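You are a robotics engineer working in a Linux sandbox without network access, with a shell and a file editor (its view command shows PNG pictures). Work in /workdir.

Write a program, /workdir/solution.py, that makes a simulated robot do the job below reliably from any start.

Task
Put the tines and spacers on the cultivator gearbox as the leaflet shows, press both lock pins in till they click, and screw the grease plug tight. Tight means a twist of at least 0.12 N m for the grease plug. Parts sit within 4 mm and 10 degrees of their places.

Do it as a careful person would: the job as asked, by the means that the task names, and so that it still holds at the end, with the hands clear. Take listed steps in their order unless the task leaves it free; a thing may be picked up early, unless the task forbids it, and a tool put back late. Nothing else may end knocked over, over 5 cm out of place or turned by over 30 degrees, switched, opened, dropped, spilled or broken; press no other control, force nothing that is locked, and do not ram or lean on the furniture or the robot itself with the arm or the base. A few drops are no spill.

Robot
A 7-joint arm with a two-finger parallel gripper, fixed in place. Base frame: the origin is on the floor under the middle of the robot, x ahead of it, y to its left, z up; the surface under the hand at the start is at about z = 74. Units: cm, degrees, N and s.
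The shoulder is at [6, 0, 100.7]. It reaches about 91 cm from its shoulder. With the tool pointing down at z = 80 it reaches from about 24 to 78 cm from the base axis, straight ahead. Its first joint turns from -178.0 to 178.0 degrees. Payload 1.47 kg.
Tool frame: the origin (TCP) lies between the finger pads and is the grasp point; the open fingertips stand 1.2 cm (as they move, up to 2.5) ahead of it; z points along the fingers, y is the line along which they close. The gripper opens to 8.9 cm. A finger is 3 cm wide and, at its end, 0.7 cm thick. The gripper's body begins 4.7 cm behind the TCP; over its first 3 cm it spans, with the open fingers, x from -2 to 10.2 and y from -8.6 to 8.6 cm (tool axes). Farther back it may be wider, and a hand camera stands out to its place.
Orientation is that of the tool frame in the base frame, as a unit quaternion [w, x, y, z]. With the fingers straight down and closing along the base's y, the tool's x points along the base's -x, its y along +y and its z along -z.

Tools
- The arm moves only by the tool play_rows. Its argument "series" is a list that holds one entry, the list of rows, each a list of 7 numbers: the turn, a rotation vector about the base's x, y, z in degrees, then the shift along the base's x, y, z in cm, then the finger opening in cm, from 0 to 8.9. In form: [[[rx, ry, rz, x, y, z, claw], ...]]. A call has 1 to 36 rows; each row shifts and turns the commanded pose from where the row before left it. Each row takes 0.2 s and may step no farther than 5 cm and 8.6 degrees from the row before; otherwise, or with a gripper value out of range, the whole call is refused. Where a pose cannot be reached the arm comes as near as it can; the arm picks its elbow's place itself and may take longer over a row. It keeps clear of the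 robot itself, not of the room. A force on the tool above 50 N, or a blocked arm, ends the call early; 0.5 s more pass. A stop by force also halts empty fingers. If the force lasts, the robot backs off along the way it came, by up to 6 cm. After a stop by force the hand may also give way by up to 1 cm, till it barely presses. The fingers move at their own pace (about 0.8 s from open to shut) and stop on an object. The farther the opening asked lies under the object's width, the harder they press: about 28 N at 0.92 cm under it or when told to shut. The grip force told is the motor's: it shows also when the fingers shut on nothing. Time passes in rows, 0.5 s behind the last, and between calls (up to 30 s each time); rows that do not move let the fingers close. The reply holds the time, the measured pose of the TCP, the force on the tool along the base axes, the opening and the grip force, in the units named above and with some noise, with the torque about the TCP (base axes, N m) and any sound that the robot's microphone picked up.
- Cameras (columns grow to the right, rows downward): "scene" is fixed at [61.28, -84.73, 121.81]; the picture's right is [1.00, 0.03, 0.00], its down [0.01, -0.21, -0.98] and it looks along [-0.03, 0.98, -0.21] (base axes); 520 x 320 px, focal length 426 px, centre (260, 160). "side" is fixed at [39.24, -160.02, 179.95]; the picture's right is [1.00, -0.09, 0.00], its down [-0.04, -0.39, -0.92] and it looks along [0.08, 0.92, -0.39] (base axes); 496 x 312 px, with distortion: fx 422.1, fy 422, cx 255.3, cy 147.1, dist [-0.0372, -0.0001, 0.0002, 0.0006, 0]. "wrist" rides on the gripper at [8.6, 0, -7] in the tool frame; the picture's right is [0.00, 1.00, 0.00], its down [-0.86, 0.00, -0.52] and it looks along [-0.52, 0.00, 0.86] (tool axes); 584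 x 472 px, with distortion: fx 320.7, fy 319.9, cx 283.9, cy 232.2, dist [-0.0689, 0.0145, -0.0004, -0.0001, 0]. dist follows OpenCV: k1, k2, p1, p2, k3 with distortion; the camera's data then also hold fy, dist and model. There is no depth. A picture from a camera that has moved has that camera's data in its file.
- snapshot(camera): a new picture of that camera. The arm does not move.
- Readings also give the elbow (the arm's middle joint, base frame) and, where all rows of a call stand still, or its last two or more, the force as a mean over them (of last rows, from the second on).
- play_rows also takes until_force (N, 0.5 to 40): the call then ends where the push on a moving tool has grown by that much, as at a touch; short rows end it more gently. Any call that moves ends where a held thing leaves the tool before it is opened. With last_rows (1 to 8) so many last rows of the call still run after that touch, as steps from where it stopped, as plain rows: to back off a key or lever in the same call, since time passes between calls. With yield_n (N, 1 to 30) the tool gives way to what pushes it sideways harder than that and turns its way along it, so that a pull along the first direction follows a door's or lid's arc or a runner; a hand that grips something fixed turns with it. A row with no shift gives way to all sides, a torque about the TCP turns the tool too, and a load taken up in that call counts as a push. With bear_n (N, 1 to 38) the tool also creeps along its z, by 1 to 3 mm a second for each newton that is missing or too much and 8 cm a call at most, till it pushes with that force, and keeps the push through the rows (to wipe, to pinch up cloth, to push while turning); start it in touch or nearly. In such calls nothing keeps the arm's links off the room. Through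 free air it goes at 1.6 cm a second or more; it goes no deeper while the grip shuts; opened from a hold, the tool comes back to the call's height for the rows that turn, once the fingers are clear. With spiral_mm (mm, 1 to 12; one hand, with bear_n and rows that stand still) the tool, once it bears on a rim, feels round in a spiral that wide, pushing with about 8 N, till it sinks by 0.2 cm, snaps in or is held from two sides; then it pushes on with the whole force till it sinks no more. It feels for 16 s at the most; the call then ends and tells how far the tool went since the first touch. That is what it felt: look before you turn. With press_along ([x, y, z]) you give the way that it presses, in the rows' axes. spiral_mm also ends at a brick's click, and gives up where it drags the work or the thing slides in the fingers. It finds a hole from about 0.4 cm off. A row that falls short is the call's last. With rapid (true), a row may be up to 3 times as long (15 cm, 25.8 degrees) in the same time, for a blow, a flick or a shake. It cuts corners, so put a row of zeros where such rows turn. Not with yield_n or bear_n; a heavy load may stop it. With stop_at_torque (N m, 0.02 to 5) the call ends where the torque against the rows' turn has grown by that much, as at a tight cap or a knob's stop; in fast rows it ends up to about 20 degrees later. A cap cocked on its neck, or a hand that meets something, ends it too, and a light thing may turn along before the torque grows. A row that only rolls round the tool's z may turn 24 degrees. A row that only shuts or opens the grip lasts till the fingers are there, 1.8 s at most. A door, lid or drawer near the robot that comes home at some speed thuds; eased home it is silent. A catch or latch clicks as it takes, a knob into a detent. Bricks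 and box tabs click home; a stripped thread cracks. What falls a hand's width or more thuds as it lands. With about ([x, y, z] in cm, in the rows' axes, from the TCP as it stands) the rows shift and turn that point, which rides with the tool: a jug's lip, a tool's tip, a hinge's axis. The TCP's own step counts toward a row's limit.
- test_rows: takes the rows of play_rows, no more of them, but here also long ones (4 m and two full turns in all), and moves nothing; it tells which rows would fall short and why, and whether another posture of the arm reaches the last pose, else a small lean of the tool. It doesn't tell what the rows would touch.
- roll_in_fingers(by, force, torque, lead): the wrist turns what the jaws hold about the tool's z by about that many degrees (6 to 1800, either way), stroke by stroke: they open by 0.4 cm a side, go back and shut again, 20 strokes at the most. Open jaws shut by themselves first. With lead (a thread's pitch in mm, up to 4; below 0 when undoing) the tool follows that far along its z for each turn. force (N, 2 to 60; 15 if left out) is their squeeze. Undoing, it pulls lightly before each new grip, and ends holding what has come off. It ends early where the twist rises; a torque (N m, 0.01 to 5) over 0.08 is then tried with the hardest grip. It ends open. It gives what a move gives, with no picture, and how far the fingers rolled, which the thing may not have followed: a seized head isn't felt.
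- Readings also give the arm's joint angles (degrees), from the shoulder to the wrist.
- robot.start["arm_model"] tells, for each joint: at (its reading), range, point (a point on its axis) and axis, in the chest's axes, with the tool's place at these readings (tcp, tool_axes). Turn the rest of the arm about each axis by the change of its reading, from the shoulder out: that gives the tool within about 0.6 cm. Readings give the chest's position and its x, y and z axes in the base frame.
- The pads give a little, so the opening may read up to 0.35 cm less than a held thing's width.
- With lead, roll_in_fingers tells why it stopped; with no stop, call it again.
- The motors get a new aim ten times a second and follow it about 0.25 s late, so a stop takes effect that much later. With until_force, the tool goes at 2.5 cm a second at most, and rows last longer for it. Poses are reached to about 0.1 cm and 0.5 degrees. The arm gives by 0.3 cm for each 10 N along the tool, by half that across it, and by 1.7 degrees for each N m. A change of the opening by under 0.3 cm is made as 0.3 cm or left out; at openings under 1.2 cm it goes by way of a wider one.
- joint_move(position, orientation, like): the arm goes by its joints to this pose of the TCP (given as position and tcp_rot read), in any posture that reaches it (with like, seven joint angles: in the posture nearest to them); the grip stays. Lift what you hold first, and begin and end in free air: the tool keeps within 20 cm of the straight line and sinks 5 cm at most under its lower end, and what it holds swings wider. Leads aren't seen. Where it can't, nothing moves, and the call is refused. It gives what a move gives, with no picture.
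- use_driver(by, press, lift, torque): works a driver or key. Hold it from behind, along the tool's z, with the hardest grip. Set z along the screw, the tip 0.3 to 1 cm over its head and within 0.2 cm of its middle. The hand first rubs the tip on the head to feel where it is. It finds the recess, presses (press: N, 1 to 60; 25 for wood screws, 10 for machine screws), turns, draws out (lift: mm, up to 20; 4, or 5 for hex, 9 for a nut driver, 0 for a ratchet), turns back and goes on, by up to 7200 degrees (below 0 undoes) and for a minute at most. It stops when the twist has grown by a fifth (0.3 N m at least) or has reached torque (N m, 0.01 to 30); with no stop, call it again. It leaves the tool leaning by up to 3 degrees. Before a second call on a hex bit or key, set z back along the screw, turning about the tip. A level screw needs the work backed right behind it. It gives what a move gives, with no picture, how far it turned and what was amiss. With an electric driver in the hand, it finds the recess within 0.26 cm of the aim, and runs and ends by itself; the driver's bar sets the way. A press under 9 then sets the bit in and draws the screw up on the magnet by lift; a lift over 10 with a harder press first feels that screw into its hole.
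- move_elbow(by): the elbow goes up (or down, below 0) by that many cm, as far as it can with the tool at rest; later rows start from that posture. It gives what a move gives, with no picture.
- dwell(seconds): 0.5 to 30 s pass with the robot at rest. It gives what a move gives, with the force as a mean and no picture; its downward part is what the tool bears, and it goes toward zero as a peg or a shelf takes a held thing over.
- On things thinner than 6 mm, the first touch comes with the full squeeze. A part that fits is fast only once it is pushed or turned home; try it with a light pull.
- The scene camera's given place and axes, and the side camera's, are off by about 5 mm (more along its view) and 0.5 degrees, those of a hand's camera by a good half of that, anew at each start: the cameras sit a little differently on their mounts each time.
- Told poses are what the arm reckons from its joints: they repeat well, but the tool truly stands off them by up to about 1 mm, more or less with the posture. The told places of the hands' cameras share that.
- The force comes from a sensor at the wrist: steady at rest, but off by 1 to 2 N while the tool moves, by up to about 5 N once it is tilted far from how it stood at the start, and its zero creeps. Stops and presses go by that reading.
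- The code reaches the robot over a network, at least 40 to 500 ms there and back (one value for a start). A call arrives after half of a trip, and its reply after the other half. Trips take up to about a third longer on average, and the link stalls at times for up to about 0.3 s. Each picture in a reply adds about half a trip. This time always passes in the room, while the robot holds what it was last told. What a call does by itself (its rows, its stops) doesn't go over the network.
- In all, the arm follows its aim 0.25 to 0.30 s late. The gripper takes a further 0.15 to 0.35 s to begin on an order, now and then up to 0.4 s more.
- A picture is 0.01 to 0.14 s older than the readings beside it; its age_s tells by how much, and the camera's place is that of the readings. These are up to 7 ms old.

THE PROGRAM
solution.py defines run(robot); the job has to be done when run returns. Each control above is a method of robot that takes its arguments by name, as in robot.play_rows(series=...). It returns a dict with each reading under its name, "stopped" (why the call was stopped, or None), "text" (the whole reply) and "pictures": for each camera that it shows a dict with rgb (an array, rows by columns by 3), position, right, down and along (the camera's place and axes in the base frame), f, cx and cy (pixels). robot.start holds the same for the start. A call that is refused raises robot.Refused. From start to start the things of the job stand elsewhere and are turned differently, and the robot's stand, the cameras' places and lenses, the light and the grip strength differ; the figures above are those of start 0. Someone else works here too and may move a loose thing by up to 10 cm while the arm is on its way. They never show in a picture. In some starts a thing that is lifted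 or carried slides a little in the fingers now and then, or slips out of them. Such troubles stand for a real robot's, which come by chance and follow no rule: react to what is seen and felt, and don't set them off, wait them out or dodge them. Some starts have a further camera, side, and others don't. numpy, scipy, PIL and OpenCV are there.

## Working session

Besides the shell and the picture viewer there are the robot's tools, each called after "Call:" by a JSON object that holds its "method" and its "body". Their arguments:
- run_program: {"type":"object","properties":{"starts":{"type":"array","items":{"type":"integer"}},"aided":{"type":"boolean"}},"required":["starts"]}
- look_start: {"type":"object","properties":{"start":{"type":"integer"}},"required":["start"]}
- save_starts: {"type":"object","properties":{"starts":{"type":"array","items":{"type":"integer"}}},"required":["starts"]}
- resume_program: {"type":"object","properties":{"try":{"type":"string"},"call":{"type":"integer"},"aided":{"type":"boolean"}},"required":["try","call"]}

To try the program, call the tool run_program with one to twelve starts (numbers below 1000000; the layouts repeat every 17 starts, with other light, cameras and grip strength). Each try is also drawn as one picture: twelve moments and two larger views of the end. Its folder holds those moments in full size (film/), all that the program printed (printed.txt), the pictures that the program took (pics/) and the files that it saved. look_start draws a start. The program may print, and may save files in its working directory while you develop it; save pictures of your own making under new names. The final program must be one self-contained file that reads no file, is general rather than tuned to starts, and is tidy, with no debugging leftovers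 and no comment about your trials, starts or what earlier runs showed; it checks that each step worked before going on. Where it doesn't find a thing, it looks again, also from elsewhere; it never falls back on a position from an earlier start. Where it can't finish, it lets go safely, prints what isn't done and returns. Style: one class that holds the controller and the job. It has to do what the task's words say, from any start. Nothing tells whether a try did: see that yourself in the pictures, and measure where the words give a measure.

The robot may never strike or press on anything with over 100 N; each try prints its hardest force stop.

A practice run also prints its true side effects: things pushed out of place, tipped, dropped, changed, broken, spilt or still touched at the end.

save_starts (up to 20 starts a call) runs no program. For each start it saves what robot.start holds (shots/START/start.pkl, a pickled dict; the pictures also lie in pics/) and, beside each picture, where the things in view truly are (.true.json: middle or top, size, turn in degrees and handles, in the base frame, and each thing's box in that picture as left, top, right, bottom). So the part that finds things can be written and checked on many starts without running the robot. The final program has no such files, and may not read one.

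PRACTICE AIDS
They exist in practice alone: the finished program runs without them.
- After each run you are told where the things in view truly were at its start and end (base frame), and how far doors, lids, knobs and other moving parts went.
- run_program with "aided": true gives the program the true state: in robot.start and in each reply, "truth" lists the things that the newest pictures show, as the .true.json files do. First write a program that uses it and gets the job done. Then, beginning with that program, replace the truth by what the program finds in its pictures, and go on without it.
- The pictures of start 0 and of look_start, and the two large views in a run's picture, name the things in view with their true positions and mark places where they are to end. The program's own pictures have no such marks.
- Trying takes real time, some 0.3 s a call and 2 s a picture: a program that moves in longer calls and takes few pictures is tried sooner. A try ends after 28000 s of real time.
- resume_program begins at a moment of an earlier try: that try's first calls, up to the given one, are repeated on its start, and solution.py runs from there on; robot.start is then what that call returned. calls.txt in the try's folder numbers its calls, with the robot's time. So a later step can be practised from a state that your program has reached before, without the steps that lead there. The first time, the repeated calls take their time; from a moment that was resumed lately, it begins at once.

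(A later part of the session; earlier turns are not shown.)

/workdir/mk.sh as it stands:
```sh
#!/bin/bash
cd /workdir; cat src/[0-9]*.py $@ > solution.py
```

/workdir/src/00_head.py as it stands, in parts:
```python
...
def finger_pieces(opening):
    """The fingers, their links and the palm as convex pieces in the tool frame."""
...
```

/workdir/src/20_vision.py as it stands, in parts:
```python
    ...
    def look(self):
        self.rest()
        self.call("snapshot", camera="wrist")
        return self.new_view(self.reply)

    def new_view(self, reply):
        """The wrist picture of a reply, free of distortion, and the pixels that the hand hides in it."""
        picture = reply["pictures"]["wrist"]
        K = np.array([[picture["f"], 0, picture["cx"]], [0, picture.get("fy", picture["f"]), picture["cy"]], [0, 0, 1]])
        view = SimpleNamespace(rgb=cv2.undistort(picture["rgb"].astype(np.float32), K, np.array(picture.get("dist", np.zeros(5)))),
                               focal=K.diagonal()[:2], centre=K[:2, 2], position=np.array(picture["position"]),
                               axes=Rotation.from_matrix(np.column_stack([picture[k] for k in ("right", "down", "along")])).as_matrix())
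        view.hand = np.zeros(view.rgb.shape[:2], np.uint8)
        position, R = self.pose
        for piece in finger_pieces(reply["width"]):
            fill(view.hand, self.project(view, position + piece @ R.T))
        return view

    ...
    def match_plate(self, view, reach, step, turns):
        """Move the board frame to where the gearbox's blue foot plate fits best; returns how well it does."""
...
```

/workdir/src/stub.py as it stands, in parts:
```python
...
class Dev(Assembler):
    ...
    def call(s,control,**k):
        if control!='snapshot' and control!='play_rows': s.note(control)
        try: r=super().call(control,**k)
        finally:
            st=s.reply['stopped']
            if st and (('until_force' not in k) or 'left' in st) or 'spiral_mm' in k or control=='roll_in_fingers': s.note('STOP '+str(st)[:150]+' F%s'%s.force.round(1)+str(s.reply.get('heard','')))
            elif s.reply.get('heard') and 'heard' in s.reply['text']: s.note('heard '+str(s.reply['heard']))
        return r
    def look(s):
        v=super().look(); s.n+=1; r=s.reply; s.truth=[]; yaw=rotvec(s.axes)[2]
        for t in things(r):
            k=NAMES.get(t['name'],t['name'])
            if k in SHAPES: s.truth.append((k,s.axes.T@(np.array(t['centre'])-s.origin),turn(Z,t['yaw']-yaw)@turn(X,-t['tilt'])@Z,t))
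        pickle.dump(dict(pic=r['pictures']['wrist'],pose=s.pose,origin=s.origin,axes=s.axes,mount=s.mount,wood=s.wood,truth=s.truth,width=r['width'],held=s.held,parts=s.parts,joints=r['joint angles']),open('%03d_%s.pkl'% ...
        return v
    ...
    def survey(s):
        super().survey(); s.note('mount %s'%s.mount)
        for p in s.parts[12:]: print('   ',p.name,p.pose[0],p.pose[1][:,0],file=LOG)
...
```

```bash
cd /workdir && cat src/22_parts.py src/30_plan.py
```

```text
    # ---------------------------------------------------------------- seeing parts

    def balance_colours(self, view):
        """Take the board's wood as the measure of light and colour."""
        bare = grid((-24, 24), (-11, -8), (0, 0), step=0.5)[None]
        self.wood = np.median(self.sample(view, view.rgb, bare)[self.sample(view, view.hand, bare, 1) == 0], axis=0)

    def tone(self, view):
        return np.log((cv2.GaussianBlur(view.rgb, (0, 0), 0.7) + 8) / (self.wood + 8)).astype(np.float32)

    def evidence(self, view, part, position=None):
        """For each colour of a part, where the view shows it (up to 1), does not (down to -1), or cannot tell (0).

        Other things of a like colour say nothing for it, and those in front of the position nothing against it."""
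        eye, R = self.camera(view)
        things = self.fixtures + [(p.pose[0] + piece @ p.pose[1].T, COLOURS[p.kind][n % len(COLOURS[p.kind])])
                                  for p in self.parts if p is not part and p.pose is not None
                                  for n, piece in enumerate(self.pieces[p.kind])]
        things = [(piece, colour, depth) for piece, colour in things for depth in [((piece - eye) @ R[:, 2]).min()] if depth > 1]

        def covered(chosen, with_hand):
            mask = view.hand * np.uint8(with_hand)
            for piece in chosen:
                fill(mask, self.project(view, piece))
            return cv2.dilate(mask, np.ones((4, 4))) > 0

        tone = self.tone(view)
        reach = np.inf if position is None else (position - eye) @ R[:, 2] + 1
        hidden, votes = covered([piece for piece, _, depth in things if depth < reach and piece[:, 2].max() > 1], True), []
        for colour in COLOURS[part.kind]:
            vote = likeness(tone, colour)
            alike = covered([piece for piece, other, _ in things if other in ALIKE[colour]], "black" in ALIKE[colour])
            sure = np.maximum(likeness(tone, "deep blue"), 0) if colour == "blue" else 0
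            votes.append(np.where(vote > 0, np.where(alike, sure, vote), vote * ~hidden).astype(np.float32))
        return votes, hidden

    def windows(self, views, part, position):
        found = [self.window(view, part, position) for view in views]
        return sorted(filter(None, found), key=lambda window: -window.shown)[:4]

    def window(self, view, part, position):
        """The square of a view's evidence round a part at a position, or None if that is out of sight."""
        eye, R = self.camera(view)
        depth, middle = (position - eye) @ R[:, 2], self.project(view, position)
        if depth < 4 or (middle < -20).any() or (middle > np.add(view.hand.shape[::-1], 20)).any():
            return None
        kind, (votes, hidden) = part.kind, self.evidence(view, part, position)
        size = 96 if kind == "tine" else 64
        half = view.focal[0] * (1.2 * np.linalg.norm(self.points[kind], axis=1).max() + 0.9) / depth
        scale = size / (2 * half)
        warp = np.column_stack([np.eye(2) * scale, (size - 1) / 2 - middle * scale])

        def cut(image, **options):
            return cv2.warpAffine(cv2.GaussianBlur(image, (0, 0), 0.3 / scale), warp, (size, size), **options)

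        votes = np.dstack([cut(vote) for vote in votes])
        return SimpleNamespace(view=view, eye=eye, R=R, focal=view.focal * scale * 4, size=size, votes=votes,
                               tone=self.tone(view), hidden=np.uint8(hidden), shown=np.maximum(votes[..., 0], 0).sum(),
                               centre=(view.centre - middle) * scale * 4 + (4 * size - 1) / 2)

    def draw(self, window, kind, pose):
        """The part's silhouette in a window, one layer for each of its colours."""
        R, shift = pose[1].T @ window.R, (pose[0] - window.eye) @ window.R

        def pixels(points):
            local = points @ R + shift
            return local[:, :2] / np.maximum(local[:, 2:], 0.5) * window.focal + window.centre

        layers = np.zeros((len(COLOURS[kind]), 4 * window.size, 4 * window.size), np.uint8)
        for n, piece in enumerate(self.pieces[kind]):
            fill(layers[n % len(layers)], pixels(piece), 255)
        if kind not in PEGS:
            ends = np.split(pixels(prism(BORE, *SHAPES[kind][0][1:])).astype(np.float32), 2)
            area, through = cv2.intersectConvexConvex(*map(cv2.convexHull, ends))
            if area > 1:
                fill(layers[0], through[:, 0], 0)
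        layers[1:] &= ~layers[0]
        return np.dstack([cv2.resize(layer, (window.size,) * 2, interpolation=cv2.INTER_AREA) for layer in layers]) / np.float32(255)

    def agreement(self, windows, kind, pose):
        """How well the silhouette fits the part's colour in the windows, at best 1."""
        scores, weights = [0.0], [1e-6]
        for window in windows:
            shape = self.draw(window, kind, pose)
            band = np.atleast_3d(cv2.dilate(shape, np.ones((7, 7)))) - shape
            filled = (shape * window.votes - 0.5 * band * np.maximum(window.votes, 0)).sum((0, 1))
            scores.append(filled.sum() / (shape.sum() + 1))
            weights.append(window.shown ** 2)
        return np.average(scores, weights=weights)

    def edge_matches(self, window, kind, pose, reach):
        """For points on the part's edges: the point, the nearest sharp edge's pixel and normal, how far that is, and how clear."""
        view, (points, along) = window.view, seen_edges(kind, (window.eye - pose[0]) @ pose[1])
        pixels, ahead = (self.project(view, pose[0] + p @ pose[1].T) for p in (points, points + 0.01 * along))
        free = self.sample(view, window.hidden, (pose[0] + points @ pose[1].T)[None], 1)[0] == 0
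        normals, across = unit((ahead - pixels)[:, ::-1] * (1, -1)), np.arange(-9, 9.1, 0.5)
        profiles = np.exp(cv2.remap(window.tone, np.float32(pixels[:, None] + across[:, None] * normals[:, None]), None,
                                    cv2.INTER_LINEAR, borderMode=cv2.BORDER_REPLICATE))
        slopes = np.linalg.norm(np.gradient(profiles, 0.5, axis=1), axis=2)
        sharp = (slopes[:, 5:-5] - (slopes[:, :-10] + slopes[:, 10:]) / 2) / profiles[:, 5:-5].mean(2)
        peak = (slopes[:, 5:-5] >= slopes[:, 4:-6]) & (slopes[:, 5:-5] >= slopes[:, 6:-4])
        clear = np.clip(sharp / 0.12, 0, 1) * peak
        best = np.argmax(clear * np.exp(-0.5 * (across[5:-5] / reach) ** 2), axis=1)
        offsets = across[5:-5][best]
        return points, pixels + offsets[:, None] * normals, normals, offsets, clear[np.arange(len(best)), best] * free, free

    def score(self, windows, kind, pose):
        """How well a part at a pose explains the colours and edges in the windows, at best 1."""
        if kind == "tine" or not windows:
            return self.agreement(windows, kind, pose)
        offsets, clear, free = map(np.concatenate, zip(*[self.edge_matches(window, kind, pose, 1)[3:] for window in windows]))
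        support = np.average(np.where(free, clear * np.exp(-0.5 * offsets ** 2), 0.2), weights=free + 0.3)
        return 0.65 * support + 0.35 * self.agreement(windows, kind, pose)

    def fit(self, windows, kind, pose, leeway, axes=np.eye(3)):
        """The pose near this one that fits the windows best, first by silhouettes and then by edges.

        leeway is the pose's doubt along and about the axes."""
        def moved(x):
            return pose[0] + axes @ x[:3], turn(axes @ x[3:], 1) @ pose[1]

        def area_misses(x):
            wrong = [abs(window.votes) * self.draw(window, kind, moved(x)) - np.maximum(window.votes, 0) for window in windows]
            return np.concatenate([x / leeway] + [0.45 * cv2.GaussianBlur(image, (0, 0), blur).ravel() for image in wrong])

        def edge_misses(x):
            position, R = moved(x)
            return np.concatenate([x / leeway] + [
                0.5 * np.sqrt(clear / (1 + (2 * offsets / reach) ** 2)) * ((self.project(window.view, position + points @ R.T) - pixels) * normals).sum(1)
                for window, (points, pixels, normals, offsets, clear, _) in zip(windows, matches)])

        def improved(misses, x):
            steps = np.diag([0.06] * 3 + [1.0 if kind == "tine" else 3.0] * 3)[leeway > (0.02, 0.02, 0.02, 0.5, 0.5, 0.5)]
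            J = np.column_stack([misses(x + step) - misses(x - step) for step in steps]) / 2
            change = np.clip(-np.linalg.solve(J.T @ J, J.T @ misses(x)), -12, 12) @ steps
            return min((x + t * change for t in (0, 0.4, 1, 2)), key=lambda x: np.square(misses(x)).sum())

        x = np.zeros(6)
        for blur in (3, 2, 2, 1.2, 1.2) + (2, 1.2, 0.8, 0.8, 0.8) * (kind == "tine"):
            x = improved(area_misses, x)
        for reach in (4, 3, 2, 2, 1.5, 1) * (kind != "tine"):
            matches = [self.edge_matches(window, kind, moved(x), reach) for window in windows]
            x = improved(edge_misses, x)
        return moved(x)

    def fit_resting(self, windows, kind, pose):
        """The best fit near a pose with the part at rest on the board or the table: (score, pose)."""
        for _ in range(3):
            before, pose = pose, settled(self.points[kind], self.fit(windows, kind, pose, ON_LEVEL))
            if abs(pose[0][2] - before[0][2]) < 0.05:
                break
        inside = kind != "tine" and sunk(pose[0] + self.points[kind] @ pose[1].T) > 0.3
        return self.score(windows, kind, pose) - 0.3 * inside, pose

    def blobs(self, view, part):
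        """The places on the table where a view shows about as much of the part's colour as the part has."""
        radius, start, end = SHAPES[part.kind][-1 if part.kind == "tine" else 0]
        mask = cv2.morphologyEx(np.uint8(self.evidence(view, part)[0][0] > 0.3), cv2.MORPH_CLOSE, np.ones((3, 3)))
        _, _, boxes, middles = cv2.connectedComponentsWithStats(cv2.morphologyEx(mask, cv2.MORPH_OPEN, np.ones((4, 4))))
        places = self.on_level(view, middles[1:], 1.2 if part.kind == "tine" else 0.7 * radius)
        areas = boxes[1:, 4] * np.square(np.linalg.norm(places - self.camera(view)[0], axis=1) / view.focal[0])
        share = areas / max(np.pi * radius ** 2, 2 * radius * (end - start))
        return places[(share > 0.2) & (share < 4) & (abs(places[:, 0]) < 52) & (places[:, 1] > -23.5) & (places[:, 1] < 21)]

    def find_at(self, part, views, place):
        """The best fit of the part near a place, lying in any way: (score, pose)."""
        kind, windows, fits = part.kind, self.windows(views, part, place), [(0.0, None)]
        for turns in resting_turns(kind):
            guesses = [set_down(self.points[kind], (place, R)) for R in turns]
            guesses = sorted(((self.agreement(windows, kind, pose), pose) for pose in guesses), key=lambda guess: -guess[0])
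            found = [self.fit_resting(windows, kind, pose) for agreement, pose in guesses[:3] if agreement > 0]
            if found and kind in PEGS and len(turns) > 1:
                position, R = max(found, key=lambda fit: fit[0])[1]
                found.append(self.fit_resting(windows, kind, (position, turn(Z, 180) @ R)))
            fits += found
        return max(fits, key=lambda fit: fit[0])

    def find(self, part, views, near=np.zeros(3), within=np.inf):
        """Fits of the part wherever the views show its colour, the best first: (score, pose)."""
        places = []
        for place in (place for view in views for place in self.blobs(view, part)):
            if np.linalg.norm((place - near)[:2]) < within and all(np.linalg.norm(place - other) > 1 for other in places):
                places.append(place)
        return sorted([self.find_at(part, views, place) for place in places] + [(0.0, None)], key=lambda fit: -fit[0])

    def close_views(self, part, place):
        """Two views of a place from near and from different sides, where there are such."""
        obstacles, views, sights = self.obstacles(part), [], []
        tree, far = cKDTree(obstacles), 10 * (part.kind == "tine")
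        for distance, tilt, heading in ((d + far, t, h) for d in (19, 25, 31) for t in (0, -20, 15) for h in (90, 0, 180, 45, 135, -45, -135, -90)):
            R = hand(heading, tilt)
            sight = R @ (-0.52, 0, 0.86)
            pose = (place - distance * sight - R @ (8.6, 0, -7), R)
            if (len(views) < 2 and all(angle(sight, other) > 35 for other in sights) and self.clearance(pose, 8.9, obstacles) > 1.5
                    and tree.query(place - np.arange(3, distance, 0.5)[:, None] * sight)[0].min() > 1 and self.strain(pose) < 2):
                views.append(self.view_from(pose[0], (heading, tilt)))
                sights.append(sight)
        return views

    def examine(self, part, pose):
        """Look from near at what may be the part; True if it is, with its pose noted."""
        part.pose = pose
        views, part.pose = self.close_views(part, pose[0]), None
        windows = self.windows(views, part, pose[0])
        if not windows:
            return False
        fits = self.find(part, views, pose[0], 3)[:1] + [self.find_at(part, views, pose[0]), self.fit_resting(windows, part.kind, pose)]
        score, pose = max(fits, key=lambda fit: fit[0])
        if pose is not None:
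            windows = self.windows(views, part, pose[0])
            propped = self.fit(windows, part.kind, pose, ANYHOW)
            score, pose = max((score, pose), (self.score(windows, part.kind, propped) - 0.06, propped), key=lambda fit: fit[0])
        part.pose = pose if score > SURE[part.kind] else None
        return part.pose is not None

    def search(self, part):
        """Look for a part from place after place, beginning near where it was last."""
        views, examined = [], []
        for viewpoint in sorted(SEARCH, key=lambda viewpoint: np.linalg.norm((viewpoint[0] - part.near)[:2])):
            views += filter(None, [self.view_from(*viewpoint)])
            for score, pose in self.find(part, views[-3:])[:3]:
                if score > SURE[part.kind] - 0.02 * len(views) and all(np.linalg.norm(pose[0] - other) > 1.5 for other in examined):
                    examined.append(pose[0])
                    if self.examine(part, pose):
                        return
        raise RuntimeError("the %s is nowhere to be seen" % part.name)

    def locate(self, part):
        """Look at a part from where the hand is and bring its pose up to date; None if it is not there."""
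        view, kind, before = self.look(), part.kind, part.pose
        windows = self.windows([view], part, before[0])
        pose = self.fit(windows, kind, before, ON_LEVEL)
        score = self.score(windows, kind, pose)
        if before is part.home:
            pose = before if np.linalg.norm(pose[0] - before[0]) < 0.6 else pose
        elif kind != "tine" and not part.mounted:
            other, lying = self.find(part, [view], before[0], 2.5)[0]
            score, pose = (other, lying) if other > score + 0.08 else (score, pose)
        part.pose, part.near = pose if score > 0.55 * SURE[kind] else None, before[0]

    def see_held(self, part, least):
        """Look at the held part, and note how it sits in the fingers if that is more than least from what was thought."""
        before, (position, R) = self.held_pose(), self.pose
        windows = self.windows([self.look()], part, before[0])
        pose = self.fit(windows, part.kind, before, IN_HAND, R)
        apart = max(np.linalg.norm(pose[0] - before[0]), np.linalg.norm(rotvec(pose[1] @ before[1].T)) / 25)
        if apart > least and self.score(windows, part.kind, pose) > self.score(windows, part.kind, before) + 0.2 * least:
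            part.hold = SimpleNamespace(at=R.T @ (pose[0] - position), R=R.T @ pose[1], width=part.hold.width)

    # ---------------------------------------------------------------- choosing a hold

    @staticmethod
    def stand_off(kind):
        return 8.0 if kind == "tine" else 4.0

    def backed_off(self, pose, kind):
        return pose[0] - self.stand_off(kind) * pose[1][:, 2], pose[1]

    @staticmethod
    def lift(part):
        return (0.0 if part.mounted else 5.5 if part.kind == "tine" else 3.0) * Z

    @staticmethod
    def before_shaft(part):
        return np.array([part.side * (SHAFT_END + SHAPES[part.kind][0][2] + 0.9), 0, SHAFT_Z])

    def best_pose(self, kind, hold, place, opening, obstacles, way):
        """The easiest tool pose that has a part at a place, with room to back off and to go a way: (cost, pose)."""
        best = (np.inf, None)
        turns = [place[1] @ turn(X, spin) @ hold.R.T for spin in ([0] if kind == "tine" else range(0, 360, 10))]
        for R in sorted(turns, key=lambda R: R[2, 2]):
            pose, lean = (place[0] - R @ hold.at, R), angle(-R[:, 2], Z)
            cost = (lean / 60) ** 2
            if lean > 66 or cost >= best[0]:
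                break
            if min(self.headroom(pose, width) for width in (opening, hold.width)) < 0.08:
                continue
            gap = min(self.clearance(pose, width, obstacles) for width in (opening, hold.width))
            if gap < 0.08:
                continue
            near = [(pose[0] + t * step, R) for step in (way, -self.stand_off(kind) * R[:, 2]) for t in (0.3, 0.6, 1)]
            room = min(self.clearance(other, opening, obstacles) for other in near)
            cost += 2 * max(0, 0.6 - gap) + max(0, 1 - room)
            if room > 0.08 and cost < best[0]:
                best = min(best, (cost + max(self.strain(other) for other in (pose, near[2], near[5])), pose), key=lambda option: option[0])
        return best

    def takes(self, part, pose, holds, obstacles, swing=0):
        """The ways to take a part that lies at a pose, the easiest first; the closing fingers may have to swing it round."""
        found, R = [], turn(Z, swing) @ pose[1]
        lies = [(pose[0], R)] + [(pose[0], R @ turn(Z, 180))] * (part.kind not in PEGS + ("tine",))
        for hold, lie in ((hold, lie) for hold in holds for lie in lies):
            best = SimpleNamespace(cost=np.inf)
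            for play, risk in ((1.6, 0), (1.0, 0.5), (0.55, 1.2)):
                opening = hold.width + play + abs(swing) / 22
                if hold.cost + risk < best.cost:
                    cost, pick = self.best_pose(part.kind, hold, lie, opening, obstacles, self.lift(part))
                    if hold.cost + risk + cost < best.cost:
                        best = SimpleNamespace(cost=hold.cost + risk + cost, hold=hold, pick=pick, opening=opening, swing=swing)
            found += [best] * int(best.cost < np.inf)
        return sorted(found, key=lambda take: take.cost)

    def plan(self, part, takes, places, way, obstacles):
        """The easiest pair of a take and one of the places, given as (cost, pose), to bring the part to; or None."""
        best, least = None, np.inf
        for take, (extra, place) in ((take, place) for take in takes for place in places):
            if take.cost + extra < least:
                cost, put = self.best_pose(part.kind, take.hold, place, take.hold.width + 1.0, obstacles, way)
                cost += take.cost + extra + (np.linalg.norm(rotvec(put[1] @ take.pick[1].T)) / 240 if put else 0)
                if cost < least:
                    best, least = SimpleNamespace(take=take, put=put, place=place, cost=cost), cost
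        return best

    def plan_fitting(self, part, obstacles):
        takes = self.takes(part, part.pose, [hold for hold in self.holds[part.kind] if hold.fitting], obstacles)
        if part.kind in PEGS:
            proud = 1.4 if part.kind == "lock pin" else 0.0
            return self.plan(part, takes, [(0, (part.seat + proud * Z, frame_along(-Z)))], 3 * Z, obstacles)
        turns = [np.eye(3), turn(Z, 180)] if part.kind == "tine" else [frame_along(-part.side * X)]
        return self.plan(part, takes, [(0, (part.seat, R)) for R in turns], self.before_shaft(part) - part.seat, obstacles)

    def plan_aside(self, part):
        obstacles = self.obstacles(part)
        takes = self.takes(part, part.pose, self.holds[part.kind], obstacles)
        if not takes and part.kind != "tine":
            holds = [hold for hold in self.holds[part.kind] if hold.width == self.holds[part.kind][0].width]
            takes = [take for swing in (15, -15, 30, -30, 45, -45) for take in self.takes(part, part.pose, holds, obstacles, swing)]
        return self.plan(part, takes[:25], self.rest_places(part), self.lift(part), obstacles) if takes else None

    def obstacles_in_turn(self, part):
        """What will be in the way of a part when its turn has come."""
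        stack = [other for other in self.parts if part.kind in PEGS and other.kind not in PEGS]
        return np.vstack([self.obstacles(part, *stack)] + [other.seat + self.points[other.kind] for other in stack])

    def rest_places(self, part):
        """Free places to lay a part down, with the cost of taking it from there to fit it: (cost, pose)."""
        if part.kind == "tine":
            return [(abs(spin) / 40, (part.home[0] + 0.1 * Z, turn(X, spin) @ turn(Z, face))) for spin in range(-120, 121, 60) for face in (0, 180)]
        points, obstacles = self.points[part.kind], self.obstacles_in_turn(part)
        tree, spots = cKDTree(np.vstack([self.obstacles(part), obstacles])), []
        for spot in sorted(grid((-15, 15), (-15, -13), (1, 1), step=1), key=lambda spot: -tree.query(spot)[0]):
            if len(spots) < 4 and all(np.linalg.norm(spot - other) > 3 for other in spots):
                spots.append(spot)
        turns = [frame_along(-Z)] * (part.kind != "lock pin") + [turn(Z, heading) for heading in range(0, 360, 30)] * (part.kind in PEGS)
        holds, places = [hold for hold in self.holds[part.kind] if hold.fitting], []
        for spot, R in ((spot, R) for spot in spots for R in turns):
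            pose = set_down(points, (spot - 0.8 * R[:, 0] * (part.kind == "lock pin"), R))
            placed = pose[0] + points @ R.T
            if tree.query(placed)[0].min() > 0.5 and not floor_height(placed).any():
                places += [(take.cost, (pose[0] + 0.03 * Z, R)) for take in self.takes(part, pose, holds[:4 if part.kind == "lock pin" else 10], obstacles)[:1]]
        places += [(0.0, (part.home[0] + 0.1 * Z, part.home[1]))] if part.home else []
        return sorted(places, key=lambda place: place[0])[:14]
```

```bash
cd /workdir && cat src/40_job.py src/stub.py dev.py t_peg.py t11.py pk.py
```

```text
    # ---------------------------------------------------------------- handling

    def tool_for(self, part, place, near):
        """The tool pose, turned as little as may be from near, that has the held part at a place."""
        if part.kind == "tine":
            R = place[1] @ part.hold.R.T
        else:
            now, wanted = near @ part.hold.R[:, 0], place[1][:, 0]
            if part.kind not in PEGS and now @ wanted < 0:
                wanted = -wanted
            R = turn(unit(np.cross(now, wanted)), angle(now, wanted)) @ near
        return place[0] - R @ part.hold.at, R

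    def choose(self, part, obstacles):
        """A plan that fits the part among the obstacles, else one that lays it down in a better way."""
        fitting = self.plan_fitting(part, obstacles)
        aside = None if part.mounted or fitting and fitting.cost < 4 + 2 * part.moves else self.plan_aside(part)
        if aside and (not fitting or aside.take.cost < fitting.take.cost):
            return aside, False
        return fitting, True

    def approach(self, part, early):
        """Bring the open hand before a part and see that it is there; returns the plan, whether that fits it, and the grip's pose."""
        for _ in range(6):
            if part.pose is None:
                self.search(part)
            plan, fits = self.choose(part, self.obstacles_in_turn(part) if early else self.obstacles(part))
            if plan is None or early and fits:
                return plan, fits, None
            before, take = part.pose, plan.take
            self.travel(self.backed_off(take.pick, part.kind), take.opening)
            self.locate(part)
            if part.pose and np.linalg.norm(part.pose[0] - before[0]) < 0.7 and angle(part.pose[1][:, 0], before[1][:, 0]) < 15:
                part.hold = take.hold
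                pose = self.tool_for(part, (part.pose[0], turn(Z, take.swing) @ part.pose[1]), take.pick[1])
                if self.clearance(pose, take.opening, self.obstacles(part)) > 0:
                    return plan, fits, pose
        raise RuntimeError("it is not where it was just seen")

    def grip(self, part, pose):
        """Go the last way to a pose, close the fingers on the part and lift it."""
        self.free_move((pose[0] - 1.8 * pose[1][:, 2], pose[1]))
        for _ in range(2):
            if not self.move(pose, step=0.5, until_force=5) or np.linalg.norm(self.pose[0] - pose[0]) < 0.2:
                break
        else:
            self.leave_unknown(part, "the fingers met something on the way down")
        opening, width = self.opening, self.set_fingers(part.hold.width - 1.0)
        if not max(0.12, part.hold.width - 0.35) < width < part.hold.width + 0.25:
            self.set_fingers(opening)
            self.leave_unknown(part, "the fingers closed to %.2f cm, they do not have it" % width)
        self.held = part
        self.free_move((pose[0] + self.lift(part), pose[1]), step=1.5)

    def leave_unknown(self, part, reason):
        self.move(self.backed_off(self.pose, part.kind), step=2.0)
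        part.pose, part.near = part.pose if part.mounted else None, part.pose[0]
        raise RuntimeError(reason)

    def carry(self, part, place, near, least=0.4):
        """Bring the held part to a place in free air, by how it is seen to sit in the fingers."""
        self.travel(self.tool_for(part, place, near))
        if abs(self.reply["width"] - part.hold.width) > 0.4:
            raise RuntimeError("it has turned over in the fingers")
        self.see_held(part, least)
        self.settle_at(self.tool_for(part, place, near))

    def let_go(self):
        part = self.held
        part.pose, self.held = self.held_pose(), None
        self.set_fingers(self.reply["width"] + 1.0)
        self.free_move(self.backed_off(self.pose, part.kind), step=2.0)

    def lay_down(self, part, plan):
        self.carry(part, (plan.place[0] + self.lift(part), plan.place[1]), plan.put[1])
        self.move(self.tool_for(part, plan.place, plan.put[1]), step=0.5, until_force=3)
        self.let_go()
        part.moves += 1
        part.pose = plan.place
        self.locate(part)

    def free_hand(self):
        """Lay down what the fingers still hold."""
        part = self.held
        if part and not part.mounted:
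            take = SimpleNamespace(cost=0, hold=part.hold, pick=self.pose)
            plan = self.plan(part, [take], self.rest_places(part), self.lift(part), self.obstacles())
            if plan and abs(self.reply["width"] - part.hold.width) < 0.4:
                return self.lay_down(part, plan)
            self.travel((np.array([5.0 if self.pose[0][0] > 0 else -5.0, -14, 16]), hand(90 if self.held.kind == "tine" else 0)))
            self.shift(-16 * Z, step=0.5, until_force=3)
        if part:
            self.let_go()
            part.pose, part.near = part.pose if part.mounted else None, part.pose[0]

    def fetch(self, part, early=False):
        """Take a part in a hold that it can be fitted with, laying it down anew first where there is none.

        Early, it only sees to it that there will be such a hold when the part's turn has come."""
        for _ in range(4):
            plan, fits, pose = self.approach(part, early)
            if plan is None:
                self.clear_round(part)
            elif early and fits:
                return plan
            else:
                self.grip(part, pose)
                if fits:
                    return plan
                self.lay_down(part, plan)
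        raise RuntimeError("it cannot be laid so that it can be fitted")

    def clear_round(self, part):
        """Move a loose neighbour that keeps the fingers from a part."""
        for other in self.parts:
            if other.kind in PEGS and other is not part and other.pose and not other.mounted and np.linalg.norm(other.pose[0] - part.pose[0]) < 7:
                plan = self.plan_aside(other)
                if plan:
                    self.travel(self.backed_off(plan.take.pick, other.kind), plan.take.opening)
                    self.locate(other)
                    if other.pose and np.linalg.norm(other.pose[0] - plan.take.pick[0] - plan.take.pick[1] @ plan.take.hold.at) < 0.7:
                        other.hold = plan.take.hold
                        self.grip(other, self.tool_for(other, other.pose, plan.take.pick[1]))
                        self.lay_down(other, plan)
                    return
        raise RuntimeError("the fingers cannot get at it where it lies")

    # ---------------------------------------------------------------- the job

    def feel_in(self, part, plan, start, way, gap, depth):
        """From the start, put the held part on the shaft or into its hole, which it meets after gap; True once it is depth in."""
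        def gone():
            return (self.held_pose()[0] - start) @ way - gap

        for least in (0.4, 0.1, 0.1):
            self.carry(part, (start, plan.place[1]), plan.put[1], least)
            for _ in range(2):
                if gone() < depth:
                    self.shift(way * (depth + 0.7 - gone()), step=0.2, until_force=4)
            if gone() < depth:
                self.rest(30, bear_n=8, spiral_mm=5, press_along=(self.axes @ way).tolist())
            if gone() < depth:
                self.shift(way * (depth + 0.7 - gone()), step=0.2, until_force=4)
            if gone() > depth:
                return
            self.shift(-way * (gap + gone()), step=0.5)
        raise RuntimeError("it does not go in")

    def slide_on(self, part):
        plan, inward = self.fetch(part), -part.side * X
        if not part.mounted:
            self.feel_in(part, plan, self.before_shaft(part), inward, 0.9, 0.9)
            part.mounted = True
        for options in ({"until_force": 8}, {"until_force": 8}, {"until_force": 12, "yield_n": 2}):
            self.shift(inward * ((part.seat - self.held_pose()[0]) @ inward + 0.3), step=0.5, **options)
            short = (part.seat - self.held_pose()[0]) @ inward
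            if short < 0.15:
                break
        self.let_go()
        part.pose = (part.seat - max(short, 0) * inward, plan.place[1])
        if short > 0.3:
            raise RuntimeError("it stopped %.1f cm short of its place" % short)

    def set_in(self, part, mouth, depth):
        """Stand a peg in the hole whose mouth is at that height."""
        plan = self.fetch(part)
        self.feel_in(part, plan, np.r_[part.seat[:2], mouth + SHAPES[part.kind][1][2] + 0.6], -Z, 0.6, depth)
        self.let_go()
        part.mounted = True

    def lock_pin(self, part):
        if not part.mounted:
            self.set_in(part, SHAFT_FLAT, 0.25)
        top = part.seat + 0.95 * Z
        above = (top + (2.6 + fingertip(0)) * Z + 0.7 * part.side * X, hand(0 if part.side > 0 else 180))
        self.travel(above, 0.0)
        for _ in range(4):
            self.heard = ""
            self.settle_at(above)
            self.shift(-2.9 * Z, step=0.3, until_force=3)
            if self.pose[0][2] - fingertip(0) < top[2] - 0.2:
                self.shift(3 * Z, step=1.5)
                part.pose, part.near, part.mounted = None, part.seat, False
                raise RuntimeError("it is not in its hole any more")
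            self.rest(20, bear_n=36, yield_n=2)
            self.shift(3 * Z, step=1.5)
            if "snap" in self.heard or "click" in self.heard:
                part.pose = (part.seat, frame_along(-Z))
                return
        raise RuntimeError("it does not click")

    def screw_plug(self, part):
        if not part.mounted:
            self.set_in(part, BOSS_TOP, 0.2)
        grip = (np.r_[part.seat[:2], part.pose[0][2] + fingertip(2.5) - 0.5], hand(90))
        self.travel((grip[0] + 3 * Z, grip[1]), 4.0)
        self.settle_at(grip)
        for _ in range(4):
            stopped = self.call("roll_in_fingers", by=1440, force=15, torque=0.22, lead=1.5)
            if stopped:
                break
        sunk_by = grip[0][2] - self.pose[0][2]
        part.pose = (part.pose[0] - sunk_by * Z, part.pose[1])
        self.set_fingers(4.5)
        self.shift(5 * Z)
        if "rose to the torque" not in (stopped or ""):
            raise RuntimeError("it did not get tight")

    def persist(self, part, step, *arguments):
        """Try a step till it works, freeing the hand after each mishap."""
        for _ in range(5):
            try:
                self.free_hand()
                return step(part, *arguments)
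            except RuntimeError as trouble:
                print("%s: %s" % (part.name, trouble))
        raise RuntimeError("no success with the " + part.name)

    def run(self):
        try:
            self.survey()
            pegs = [part for part in self.parts if part.kind in PEGS]
            for part in pegs:
                self.persist(part, self.fetch, True)
            for part in self.parts:
                self.persist(part, {"lock pin": self.lock_pin, "grease plug": self.screw_plug}.get(part.kind, self.slide_on))
                part.done = True
        except RuntimeError as trouble:
            print("Stopped:", trouble)
        for last_step in (self.free_hand, lambda: self.free_move(*self.way_to(self.raised(self.pose, 30)))):
            try:
                last_step()
            except RuntimeError as trouble:
                print("On leaving:", trouble)
        undone = [part.name for part in self.parts if not part.done]
        print("Not done: " + ", ".join(undone) if undone else "All parts are on, both pins clicked and the plug is tight.")


def run(robot):
    Assembler(robot).run()


import pickle,traceback,copy
np.set_printoptions(suppress=True,linewidth=200,precision=2)
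NAMES={'star tine':'tine'}
MID={'lock pin':1.1,'grease plug':0.45}
def things(r):
    t=r.get('truth') or []; return t['things'] if isinstance(t,dict) else t
class Dev(Assembler):
    n=0; tag='survey'; truth=[]
    def note(s,tag,part=None):
        p,R=s.pose; up=-R[:,2]
        print('%4.0f'%s.reply['time_s'],part.name if part else '',tag,'c',s.held_pose()[0] if s.held else p,'l%.0f h%.0f'%(angle(up,Z),np.degrees(np.arctan2(R[1,0]+R[0,1],R[0,0]-R[1,1]))),'w',s.reply['width'],'j',np.round(s.reply['joint angles']).astype(int)[2:],file=LOG,flush=True)
    def call(s,control,**k):
        if control!='snapshot' and control!='play_rows': s.note(control)
        try: r=super().call(control,**k)
        finally:
            st=s.reply['stopped']
            if st and (('until_force' not in k) or 'left' in st) or 'spiral_mm' in k or control=='roll_in_fingers': s.note('STOP '+str(st)[:150]+' F%s'%s.force.round(1)+str(s.reply.get('heard','')))
            elif s.reply.get('heard') and 'heard' in s.reply['text']: s.note('heard '+str(s.reply['heard']))
        return r
    def look(s):
        v=super().look(); s.n+=1; r=s.reply; s.truth=[]; yaw=rotvec(s.axes)[2]
        for t in things(r):
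            k=NAMES.get(t['name'],t['name'])
            if k in SHAPES: s.truth.append((k,s.axes.T@(np.array(t['centre'])-s.origin),turn(Z,t['yaw']-yaw)@turn(X,-t['tilt'])@Z,t))
        pickle.dump(dict(pic=r['pictures']['wrist'],pose=s.pose,origin=s.origin,axes=s.axes,mount=s.mount,wood=s.wood,truth=s.truth,width=r['width'],held=s.held,parts=s.parts,joints=r['joint angles']),open('%03d_%s.pkl'%(s.n,s.tag.replace(' ','_')),'wb'))
        return v
    def err(s,part,q):
        c=[t for t in s.truth if t[0]==part.kind]
        if not c or q is None: return ''
        m=q[0]+MID.get(part.kind,0)*q[1][:,0]; t=min(c,key=lambda t:np.linalg.norm(t[1]-m))
        return 'err mm%s tilt %.0f/%d'%(((m-t[1])*10).round().astype(int),angle(q[1][:,0],Z),t[3]['tilt'])
    def survey(s):
        super().survey(); s.note('mount %s'%s.mount)
        for p in s.parts[12:]: print('   ',p.name,p.pose[0],p.pose[1][:,0],file=LOG)
    def locate(s,part):
        s.tag='locate '+part.name; b=part.pose; super().locate(part)
        s.note('#%d located %s '%(s.n,'NONE' if part.pose is None else (part.pose[0]-b[0]).round(1))+s.err(part,part.pose),part)
    def search(s,part):
        s.tag='search '+part.name; s.note('search',part); super().search(part)
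    def examine(s,part,pose):
        t=s.tag; s.tag='examine '+part.name; r=super().examine(part,pose); s.tag=t
        s.note('#%d examined %s %s '%(s.n,pose[0],(part.pose[0],part.pose[1][:,0]) if r else 'no')+s.err(part,part.pose),part); return r
    def see_held(s,part,least):
        s.tag='held '+part.name; h=part.hold; q=s.held_pose(); super().see_held(part,least)
        s.note('#%d held '%s.n+s.err(part,q)+(' CHANGED %s %s '%(part.hold.at-h.at,rotvec(part.hold.R@h.R.T).round())+s.err(part,s.held_pose()) if h is not part.hold else ''),part)
    def choose(s,part,ob):
        pl,f=super().choose(part,ob)
        if part.kind in PEGS or not f or not pl or pl.cost>3: print('    plan',part.name,f,pl and '%.1f/%.1f w%.1f o%.1f sl%.0f sw%d'%(pl.take.cost,pl.cost,pl.take.hold.width,pl.take.opening,angle(pl.take.hold.R[:,0],Z),pl.take.swing),pl and pl.place[0],file=LOG)
        return pl,f
    def let_go(s):
        s.note('let go',s.held); super().let_go()
    def persist(s,part,step,*a):
        def logged(*a):
            try: return step(*a)
            except RuntimeError as e: s.note('TROUBLE '+str(e),part); raise
        return super().persist(part,logged,*a)
def run(robot):
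    global LOG
    LOG=open('log.txt','w')
    Dev(robot).run()
import os,sys,glob,pickle,time,json
os.chdir('/workdir')
exec(''.join(open(f).read() for f in sorted(glob.glob('src/[0-9]*.py'))))
np.set_printoptions(suppress=True,linewidth=200,precision=2)
START=pickle.load(open('shots/0/start.pkl','rb'))
def blank(start=None):
    return Assembler(SimpleNamespace(start=start or START))
def reply_of(d):
    p=d['origin']+d['axes']@d['pose'][0]; x,y,z,w=Rotation.from_matrix(d['axes']@d['pose'][1]).as_quat()
    return dict(position=p,tcp_rot=[w,x,y,z],width=d['width'],pictures=dict(wrist=d['pic']))
def view_of(a,f):
    d=pickle.load(open(f,'rb')); a.reply=reply_of(d); v=a.new_view(a.reply); v.d=d; v.f=f; return v
def show(ims,cols,out='v/a.png',sc=1):
    ims=[cv2.resize(np.clip(i,0,255).astype(np.uint8),None,fx=sc,fy=sc,interpolation=cv2.INTER_AREA if sc<1 else cv2.INTER_CUBIC) for i in ims]
    H=max(i.shape[0] for i in ims);W=max(i.shape[1] for i in ims)
    ims=[cv2.copyMakeBorder(i,0,H-i.shape[0]+2,0,W-i.shape[1]+2,0) for i in ims]
    while len(ims)%cols: ims.append(ims[0]*0)
    cv2.imwrite(out,np.vstack([np.hstack(ims[i:i+cols]) for i in range(0,len(ims),cols)])[:,:,::-1])
def outline(im,mask,col=(0,255,0)):
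    im=im.copy(); im[cv2.morphologyEx(np.uint8(mask>0),cv2.MORPH_GRADIENT,np.ones((2,2)))>0]=col; return im
def calibrated(run):
    a=blank(); a.origin,a.axes,a.mount=pickle.load(open(run+'/cal.p','rb')); return a
def truth(a,v):
    out=[]
    for k,c,ax,t in v.d['truth']:
        out.append((k,a.axes.T@(np.array(t['centre'])-a.origin),a.axes.T@v.d['axes']@ax))
    return out
MID={'lock pin':1.1,'grease plug':0.45}
def wins(a,views,part,pos):
    return a.windows(views,part,pos)
def win_image(a,w,kind,pose,ref=None):
    S=4*w.size; sc=w.focal[0]/w.view.focal[0]; warp=np.column_stack([np.eye(2)*sc,w.centre-w.view.centre*sc])
    im=np.clip(cv2.warpAffine(w.view.rgb,warp,(S,S),flags=cv2.INTER_CUBIC)*1.3,0,255)
    ev=np.zeros((S,S,3),np.float32); V=np.atleast_3d(cv2.resize(w.votes,(S,S))); ev[:]=(V[...,:1]+1)*127
    if V.shape[2]>1: ev[...,2]=(V[...,1]+1)*127
    for p,col in ((ref,(255,0,255)),(pose,(0,255,0))):
        if p is not None:
            m=cv2.resize(a.draw(w,kind,p).sum(2),(S,S))>0.5; im=outline(im,m,col); ev=outline(ev,m,col)
    return cv2.resize(np.hstack([im,ev])[::-1,::-1],(400,200),interpolation=cv2.INTER_AREA)
def true_pose(a,v,kind,near):
    c=[t for t in truth(a,v) if t[0]==kind]
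    if not c: return None
    k,c,ax=min(c,key=lambda t:np.linalg.norm(t[1]-near[0]))
    if kind=='tine': return c,near[1]
    if ax@near[1][:,0]<0: ax=-ax
    return c-MID.get(kind,0)*ax,frame_along(ax)
from dev import *
from multiprocessing import Pool
L={0:[(5.74,-10.83,-.5,-.87),(-7.65,-17.27,.74,-.67),(-1.8,-17.65)]}
runs={}
for r in sorted(glob.glob('runs/015_*')+glob.glob('runs/016_*')): runs.setdefault(int(r.split('start')[1])%17,r)
def d(a,p):
    R=p[1]; return 'lean%2.0f h%4.0f'%(angle(-R[:,2],Z),np.degrees(np.arctan2(R[1,0]+R[0,1],R[0,0]-R[1,1])))+str(a.posture(p).round().astype(int)[[3,5,6]])
def one(k):
    r=runs[k]; st=int(r.split('start')[1]); a=blank(pickle.load(open('shots/%d/start.pkl'%k,'rb'))); a.origin,a.axes,a.mount=pickle.load(open(r+'/cal.p','rb'))
    if not os.path.exists(r+'/pegs.p'):
        vs=[view_of(a,f) for f in sorted(glob.glob(r+'/*survey.pkl'))]; a.balance_colours(vs[0])
        for p in a.parts[:11:-1]: sc,p.pose=a.find(p,vs)[0]
        ps=[p.pose for p in a.parts[12:]]
        pickle.dump(sorted(ps[:2],key=lambda q:-q[0][0])+ps[2:],open(r+'/pegs.p','wb'))
    for p,q in zip(a.parts[12:],pickle.load(open(r+'/pegs.p','rb'))): p.pose=q
    out=['== %d'%k]
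    for p in a.parts[12:]:
        t=time.time(); pl,fits=a.choose(p,a.obstacles_in_turn(p))
        s='  %s %s %s '%(p.name[:7],p.pose[0].round(1),p.pose[1][:,0].round(1))
        if pl:
            h=pl.take.hold; s+='%s sw%d %.1f/%.1f w%.1f+%.1f sl%.0f %s > %s %s'%('FIT' if fits else 'aside',pl.take.swing,pl.take.cost,pl.cost,h.width,pl.take.opening-h.width,angle(h.R[:,0],Z),d(a,pl.take.pick),d(a,pl.put),'' if fits else str(pl.place[0][:2].round())+str(pl.place[1][:2,0].round(1)))
            if not fits: p.pose=pl.place; p.moves=1; q=a.plan_fitting(p,a.obstacles_in_turn(p)); s+=' then %.1f'%(q.cost if q else 99)
        else: s+='NONE'
        out.append(s+' %.0fs'%(time.time()-t))
    return '\n'.join(out)
with Pool(2) as P: print('\n'.join(P.map(one,list(map(int,sys.argv[1:])) or sorted(runs))))
from dev import *
r='runs/015_start24'; a=blank(pickle.load(open('shots/7/start.pkl','rb'))); a.origin,a.axes,a.mount=pickle.load(open(r+'/cal.p','rb'))
for p,q in zip(a.parts[12:],pickle.load(open(r+'/pegs.p','rb'))): p.pose=q
p=a.parts[12]; print(p.pose[0],p.pose[1][:,0],'shoulder',a.axes.T@(a.joint_points[0]-a.origin),a.joint_range)
ob=a.obstacles(p)
for h in a.holds[p.kind]:
    for spin in range(0,360,10):
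        R=p.pose[1]@turn(X,spin)@h.R.T; pose=(p.pose[0]-R@h.at,R); lean=angle(-R[:,2],Z); o=h.width+0.55
        if lean<66 and a.headroom(pose,o)>0.05:
            c=a.clearance(pose,o,ob)
            if c>-0.2:
                j=a.posture(pose); j2=a.posture(a.backed_off(pose,p.kind)); print('w%.1f'%h.width,'up',-R[:,2],'cam',R[:,0],'c %.1f'%c,None if j is None else j.round(),None if j2 is None else j2[3].round())
import sys,pickle,cv2,numpy as np
# pk.py out cols scale files.pkl...
out,cols,sc=sys.argv[1],int(sys.argv[2]),float(sys.argv[3]); ims=[]
for f in sys.argv[4:]:
    d=pickle.load(open(f,'rb')); im=d['pic']['rgb'][::-1,::-1,::-1].copy()
    im=cv2.resize(im,None,fx=sc,fy=sc,interpolation=cv2.INTER_CUBIC if sc>1 else cv2.INTER_AREA)
    cv2.putText(im,f[5:-4],(4,14),0,0.45,(0,255,255),1); ims.append(im)
while len(ims)%cols: ims.append(ims[0]*0)
cv2.imwrite(out,np.vstack([np.hstack(ims[i:i+cols]) for i in range(0,len(ims),cols)]))
```

```bash
cd /workdir && python - <<'E'
import re
f='src/20_vision.py'; s=open(f).read()
s=s.replace('''        self.call("snapshot", camera="wrist")
        return self.new_view(self.reply)

    def new_view(self, reply):
        """The wrist picture of a reply, free of distortion, and the pixels that the hand hides in it."""
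''','''        return self.new_view(self.robot.snapshot(camera="wrist"))

    def new_view(self, reply):
        """The wrist picture of a reply, free of distortion, and the pixels that the hand hides in it."""
''').replace('finger_pieces(reply["width"])','finger_pieces(self.reply["width"])')
open(f,'w').write(s)
f='src/stub.py'; s=open(f).read()
s=s.replace('''    def look(s):
        v=super().look(); s.n+=1; r=s.reply; s.truth=[]''','''    def new_view(s,r):
        v=super().new_view(r); s.n+=1; s.truth=[]''').replace("width=r['width'],held=s.held,parts=s.parts,joints=r['joint angles']","width=s.reply['width'],held=s.held,parts=s.parts,joints=s.reply['joint angles']")
s=s.replace("tag='survey'","tag='first'").replace("    def survey(s):\n        super()","    def match_plate(s,*a):\n        s.tag='survey'; return super().match_plate(*a)\n    def survey(s):\n        super()")
open(f,'w').write(s)
E
./mk.sh src/stub.py; grep -n "snapshot" src_v2/* src_old/* | head; ls runs/016_start3 | head -30
```

```text
src_v2/20_vision.py:5:        self.call("snapshot", camera="wrist")
src_v2/stub.py:14:        r=s.robot.snapshot(camera='wrist'); s.pic=r['pictures']['wrist']; s.n+=1
src_old/stub.py:14:        r=s.robot.snapshot(camera='wrist'); s.pic=r['pictures']['wrist']; s.n+=1
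001_survey.pkl
002_survey.pkl
003_survey.pkl
004_survey.pkl
005_survey.pkl
006_locate_right_lock_pin.pkl
007_lifted_right_lock_pin.pkl
008_held_right_lock_pin.pkl
009_left_right_lock_pin.pkl
010_locate_right_lock_pin.pkl
011_locate_left_lock_pin.pkl
012_lifted_left_lock_pin.pkl
013_held_left_lock_pin.pkl
014_left_left_lock_pin.pkl
015_locate_left_lock_pin.pkl
016_locate_right_dust_cap.pkl
017_lifted_right_dust_cap.pkl
018_held_right_dust_cap.pkl
019_left_right_dust_cap.pkl
020_locate_left_dust_cap.pkl
021_lifted_left_dust_cap.pkl
022_held_left_dust_cap.pkl
023_left_left_dust_cap.pkl
024_locate_right_short_spacer.pkl
025_lifted_right_short_spacer.pkl
026_held_right_short_spacer.pkl
027_left_right_short_spacer.pkl
028_locate_left_short_spacer.pkl
029_lifted_left_short_spacer.pkl
030_held_left_short_spacer.pkl
```

Call:
{"method": "run_program", "body": {"starts": [0], "aided": true}}

```text
start 0: the program ran to its end; ended at 697 s after 363 calls; force stops 0; side effects: none; picture: runs/018_start0/film.png
truly, at the start (base frame, cm): dust cap middle [18.4, 58.7, 77.3], turned -135.0 degrees; short spacer middle [14.2, 63.0, 76.3], turned -135.0 degrees; star tine middle [22.9, 76.0, 82.7], turned 45.0 degrees; long spacer middle [9.4, 67.7, 76.3], turned -135.0 degrees; star tine middle [16.5, 82.3, 82.7], turned 45.0 degrees; end collar middle [4.8, 72.4, 76.7], turned -135.0 degrees; dust cap middle [44.6, 32.6, 77.3], turned -135.0 degrees; short spacer middle [48.8, 28.3, 76.3], turned -135.0 degrees; star tine middle [61.8, 37.1, 82.7], turned 45.0 degrees; long spacer middle [53.6, 23.6, 76.3], turned -135.0 degrees; star tine middle [68.2, 30.7, 82.7], turned 45.0 degrees; end collar middle [58.2, 18.9, 76.7], turned -135.0 degrees;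 lock pin middle [23.1, 46.9, 75.6], turned 3.0 degrees; lock pin middle [36.0, 42.8, 75.6], turned 105.0 degrees; grease plug middle [26.9, 43.6, 76.1], turned -127.0 degrees; cultivator gearbox middle [41.7, 55.9, 83.6], turned -45.0 degrees
truly, at the end (base frame, cm): dust cap middle [38.1, 57.3, 85.9], turned 45.0 degrees; short spacer middle [37.1, 58.3, 85.9], turned 45.0 degrees; star tine middle [35.7, 59.8, 85.9], turned -135.0 degrees; long spacer middle [33.8, 61.6, 85.9], turned 45.0 degrees; star tine middle [31.8, 63.6, 85.9], turned -135.0 degrees; end collar middle [30.6, 64.9, 85.9], turned 46.0 degrees; dust cap middle [43.2, 52.3, 85.9], turned 45.0 degrees; short spacer middle [44.2, 51.3, 85.9], turned -135.0 degrees; star tine middle [45.6, 49.9, 85.9], turned -135.0 degrees; long spacer middle [47.5, 47.9, 85.9], turned 45.0 degrees; star tine middle [49.4, 46.0, 85.9], turned 45.0 degrees; end collar middle [50.6, 44.8, 85.9], turned 45.0 degrees; lock pin middle [29.6, 65.8, 86.5], turned -176.0 degrees; lock pin middle [51.6, 43.8, 86.5], turned -76.0 degrees; grease plug middle [40.6, 54.8, 91.7], turned 175.0 degrees; cultivator gearbox middle [41.7, 55.9, 83.6], turned -45.0 degrees
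All parts are on, both pins clicked and the plug is tight.
```

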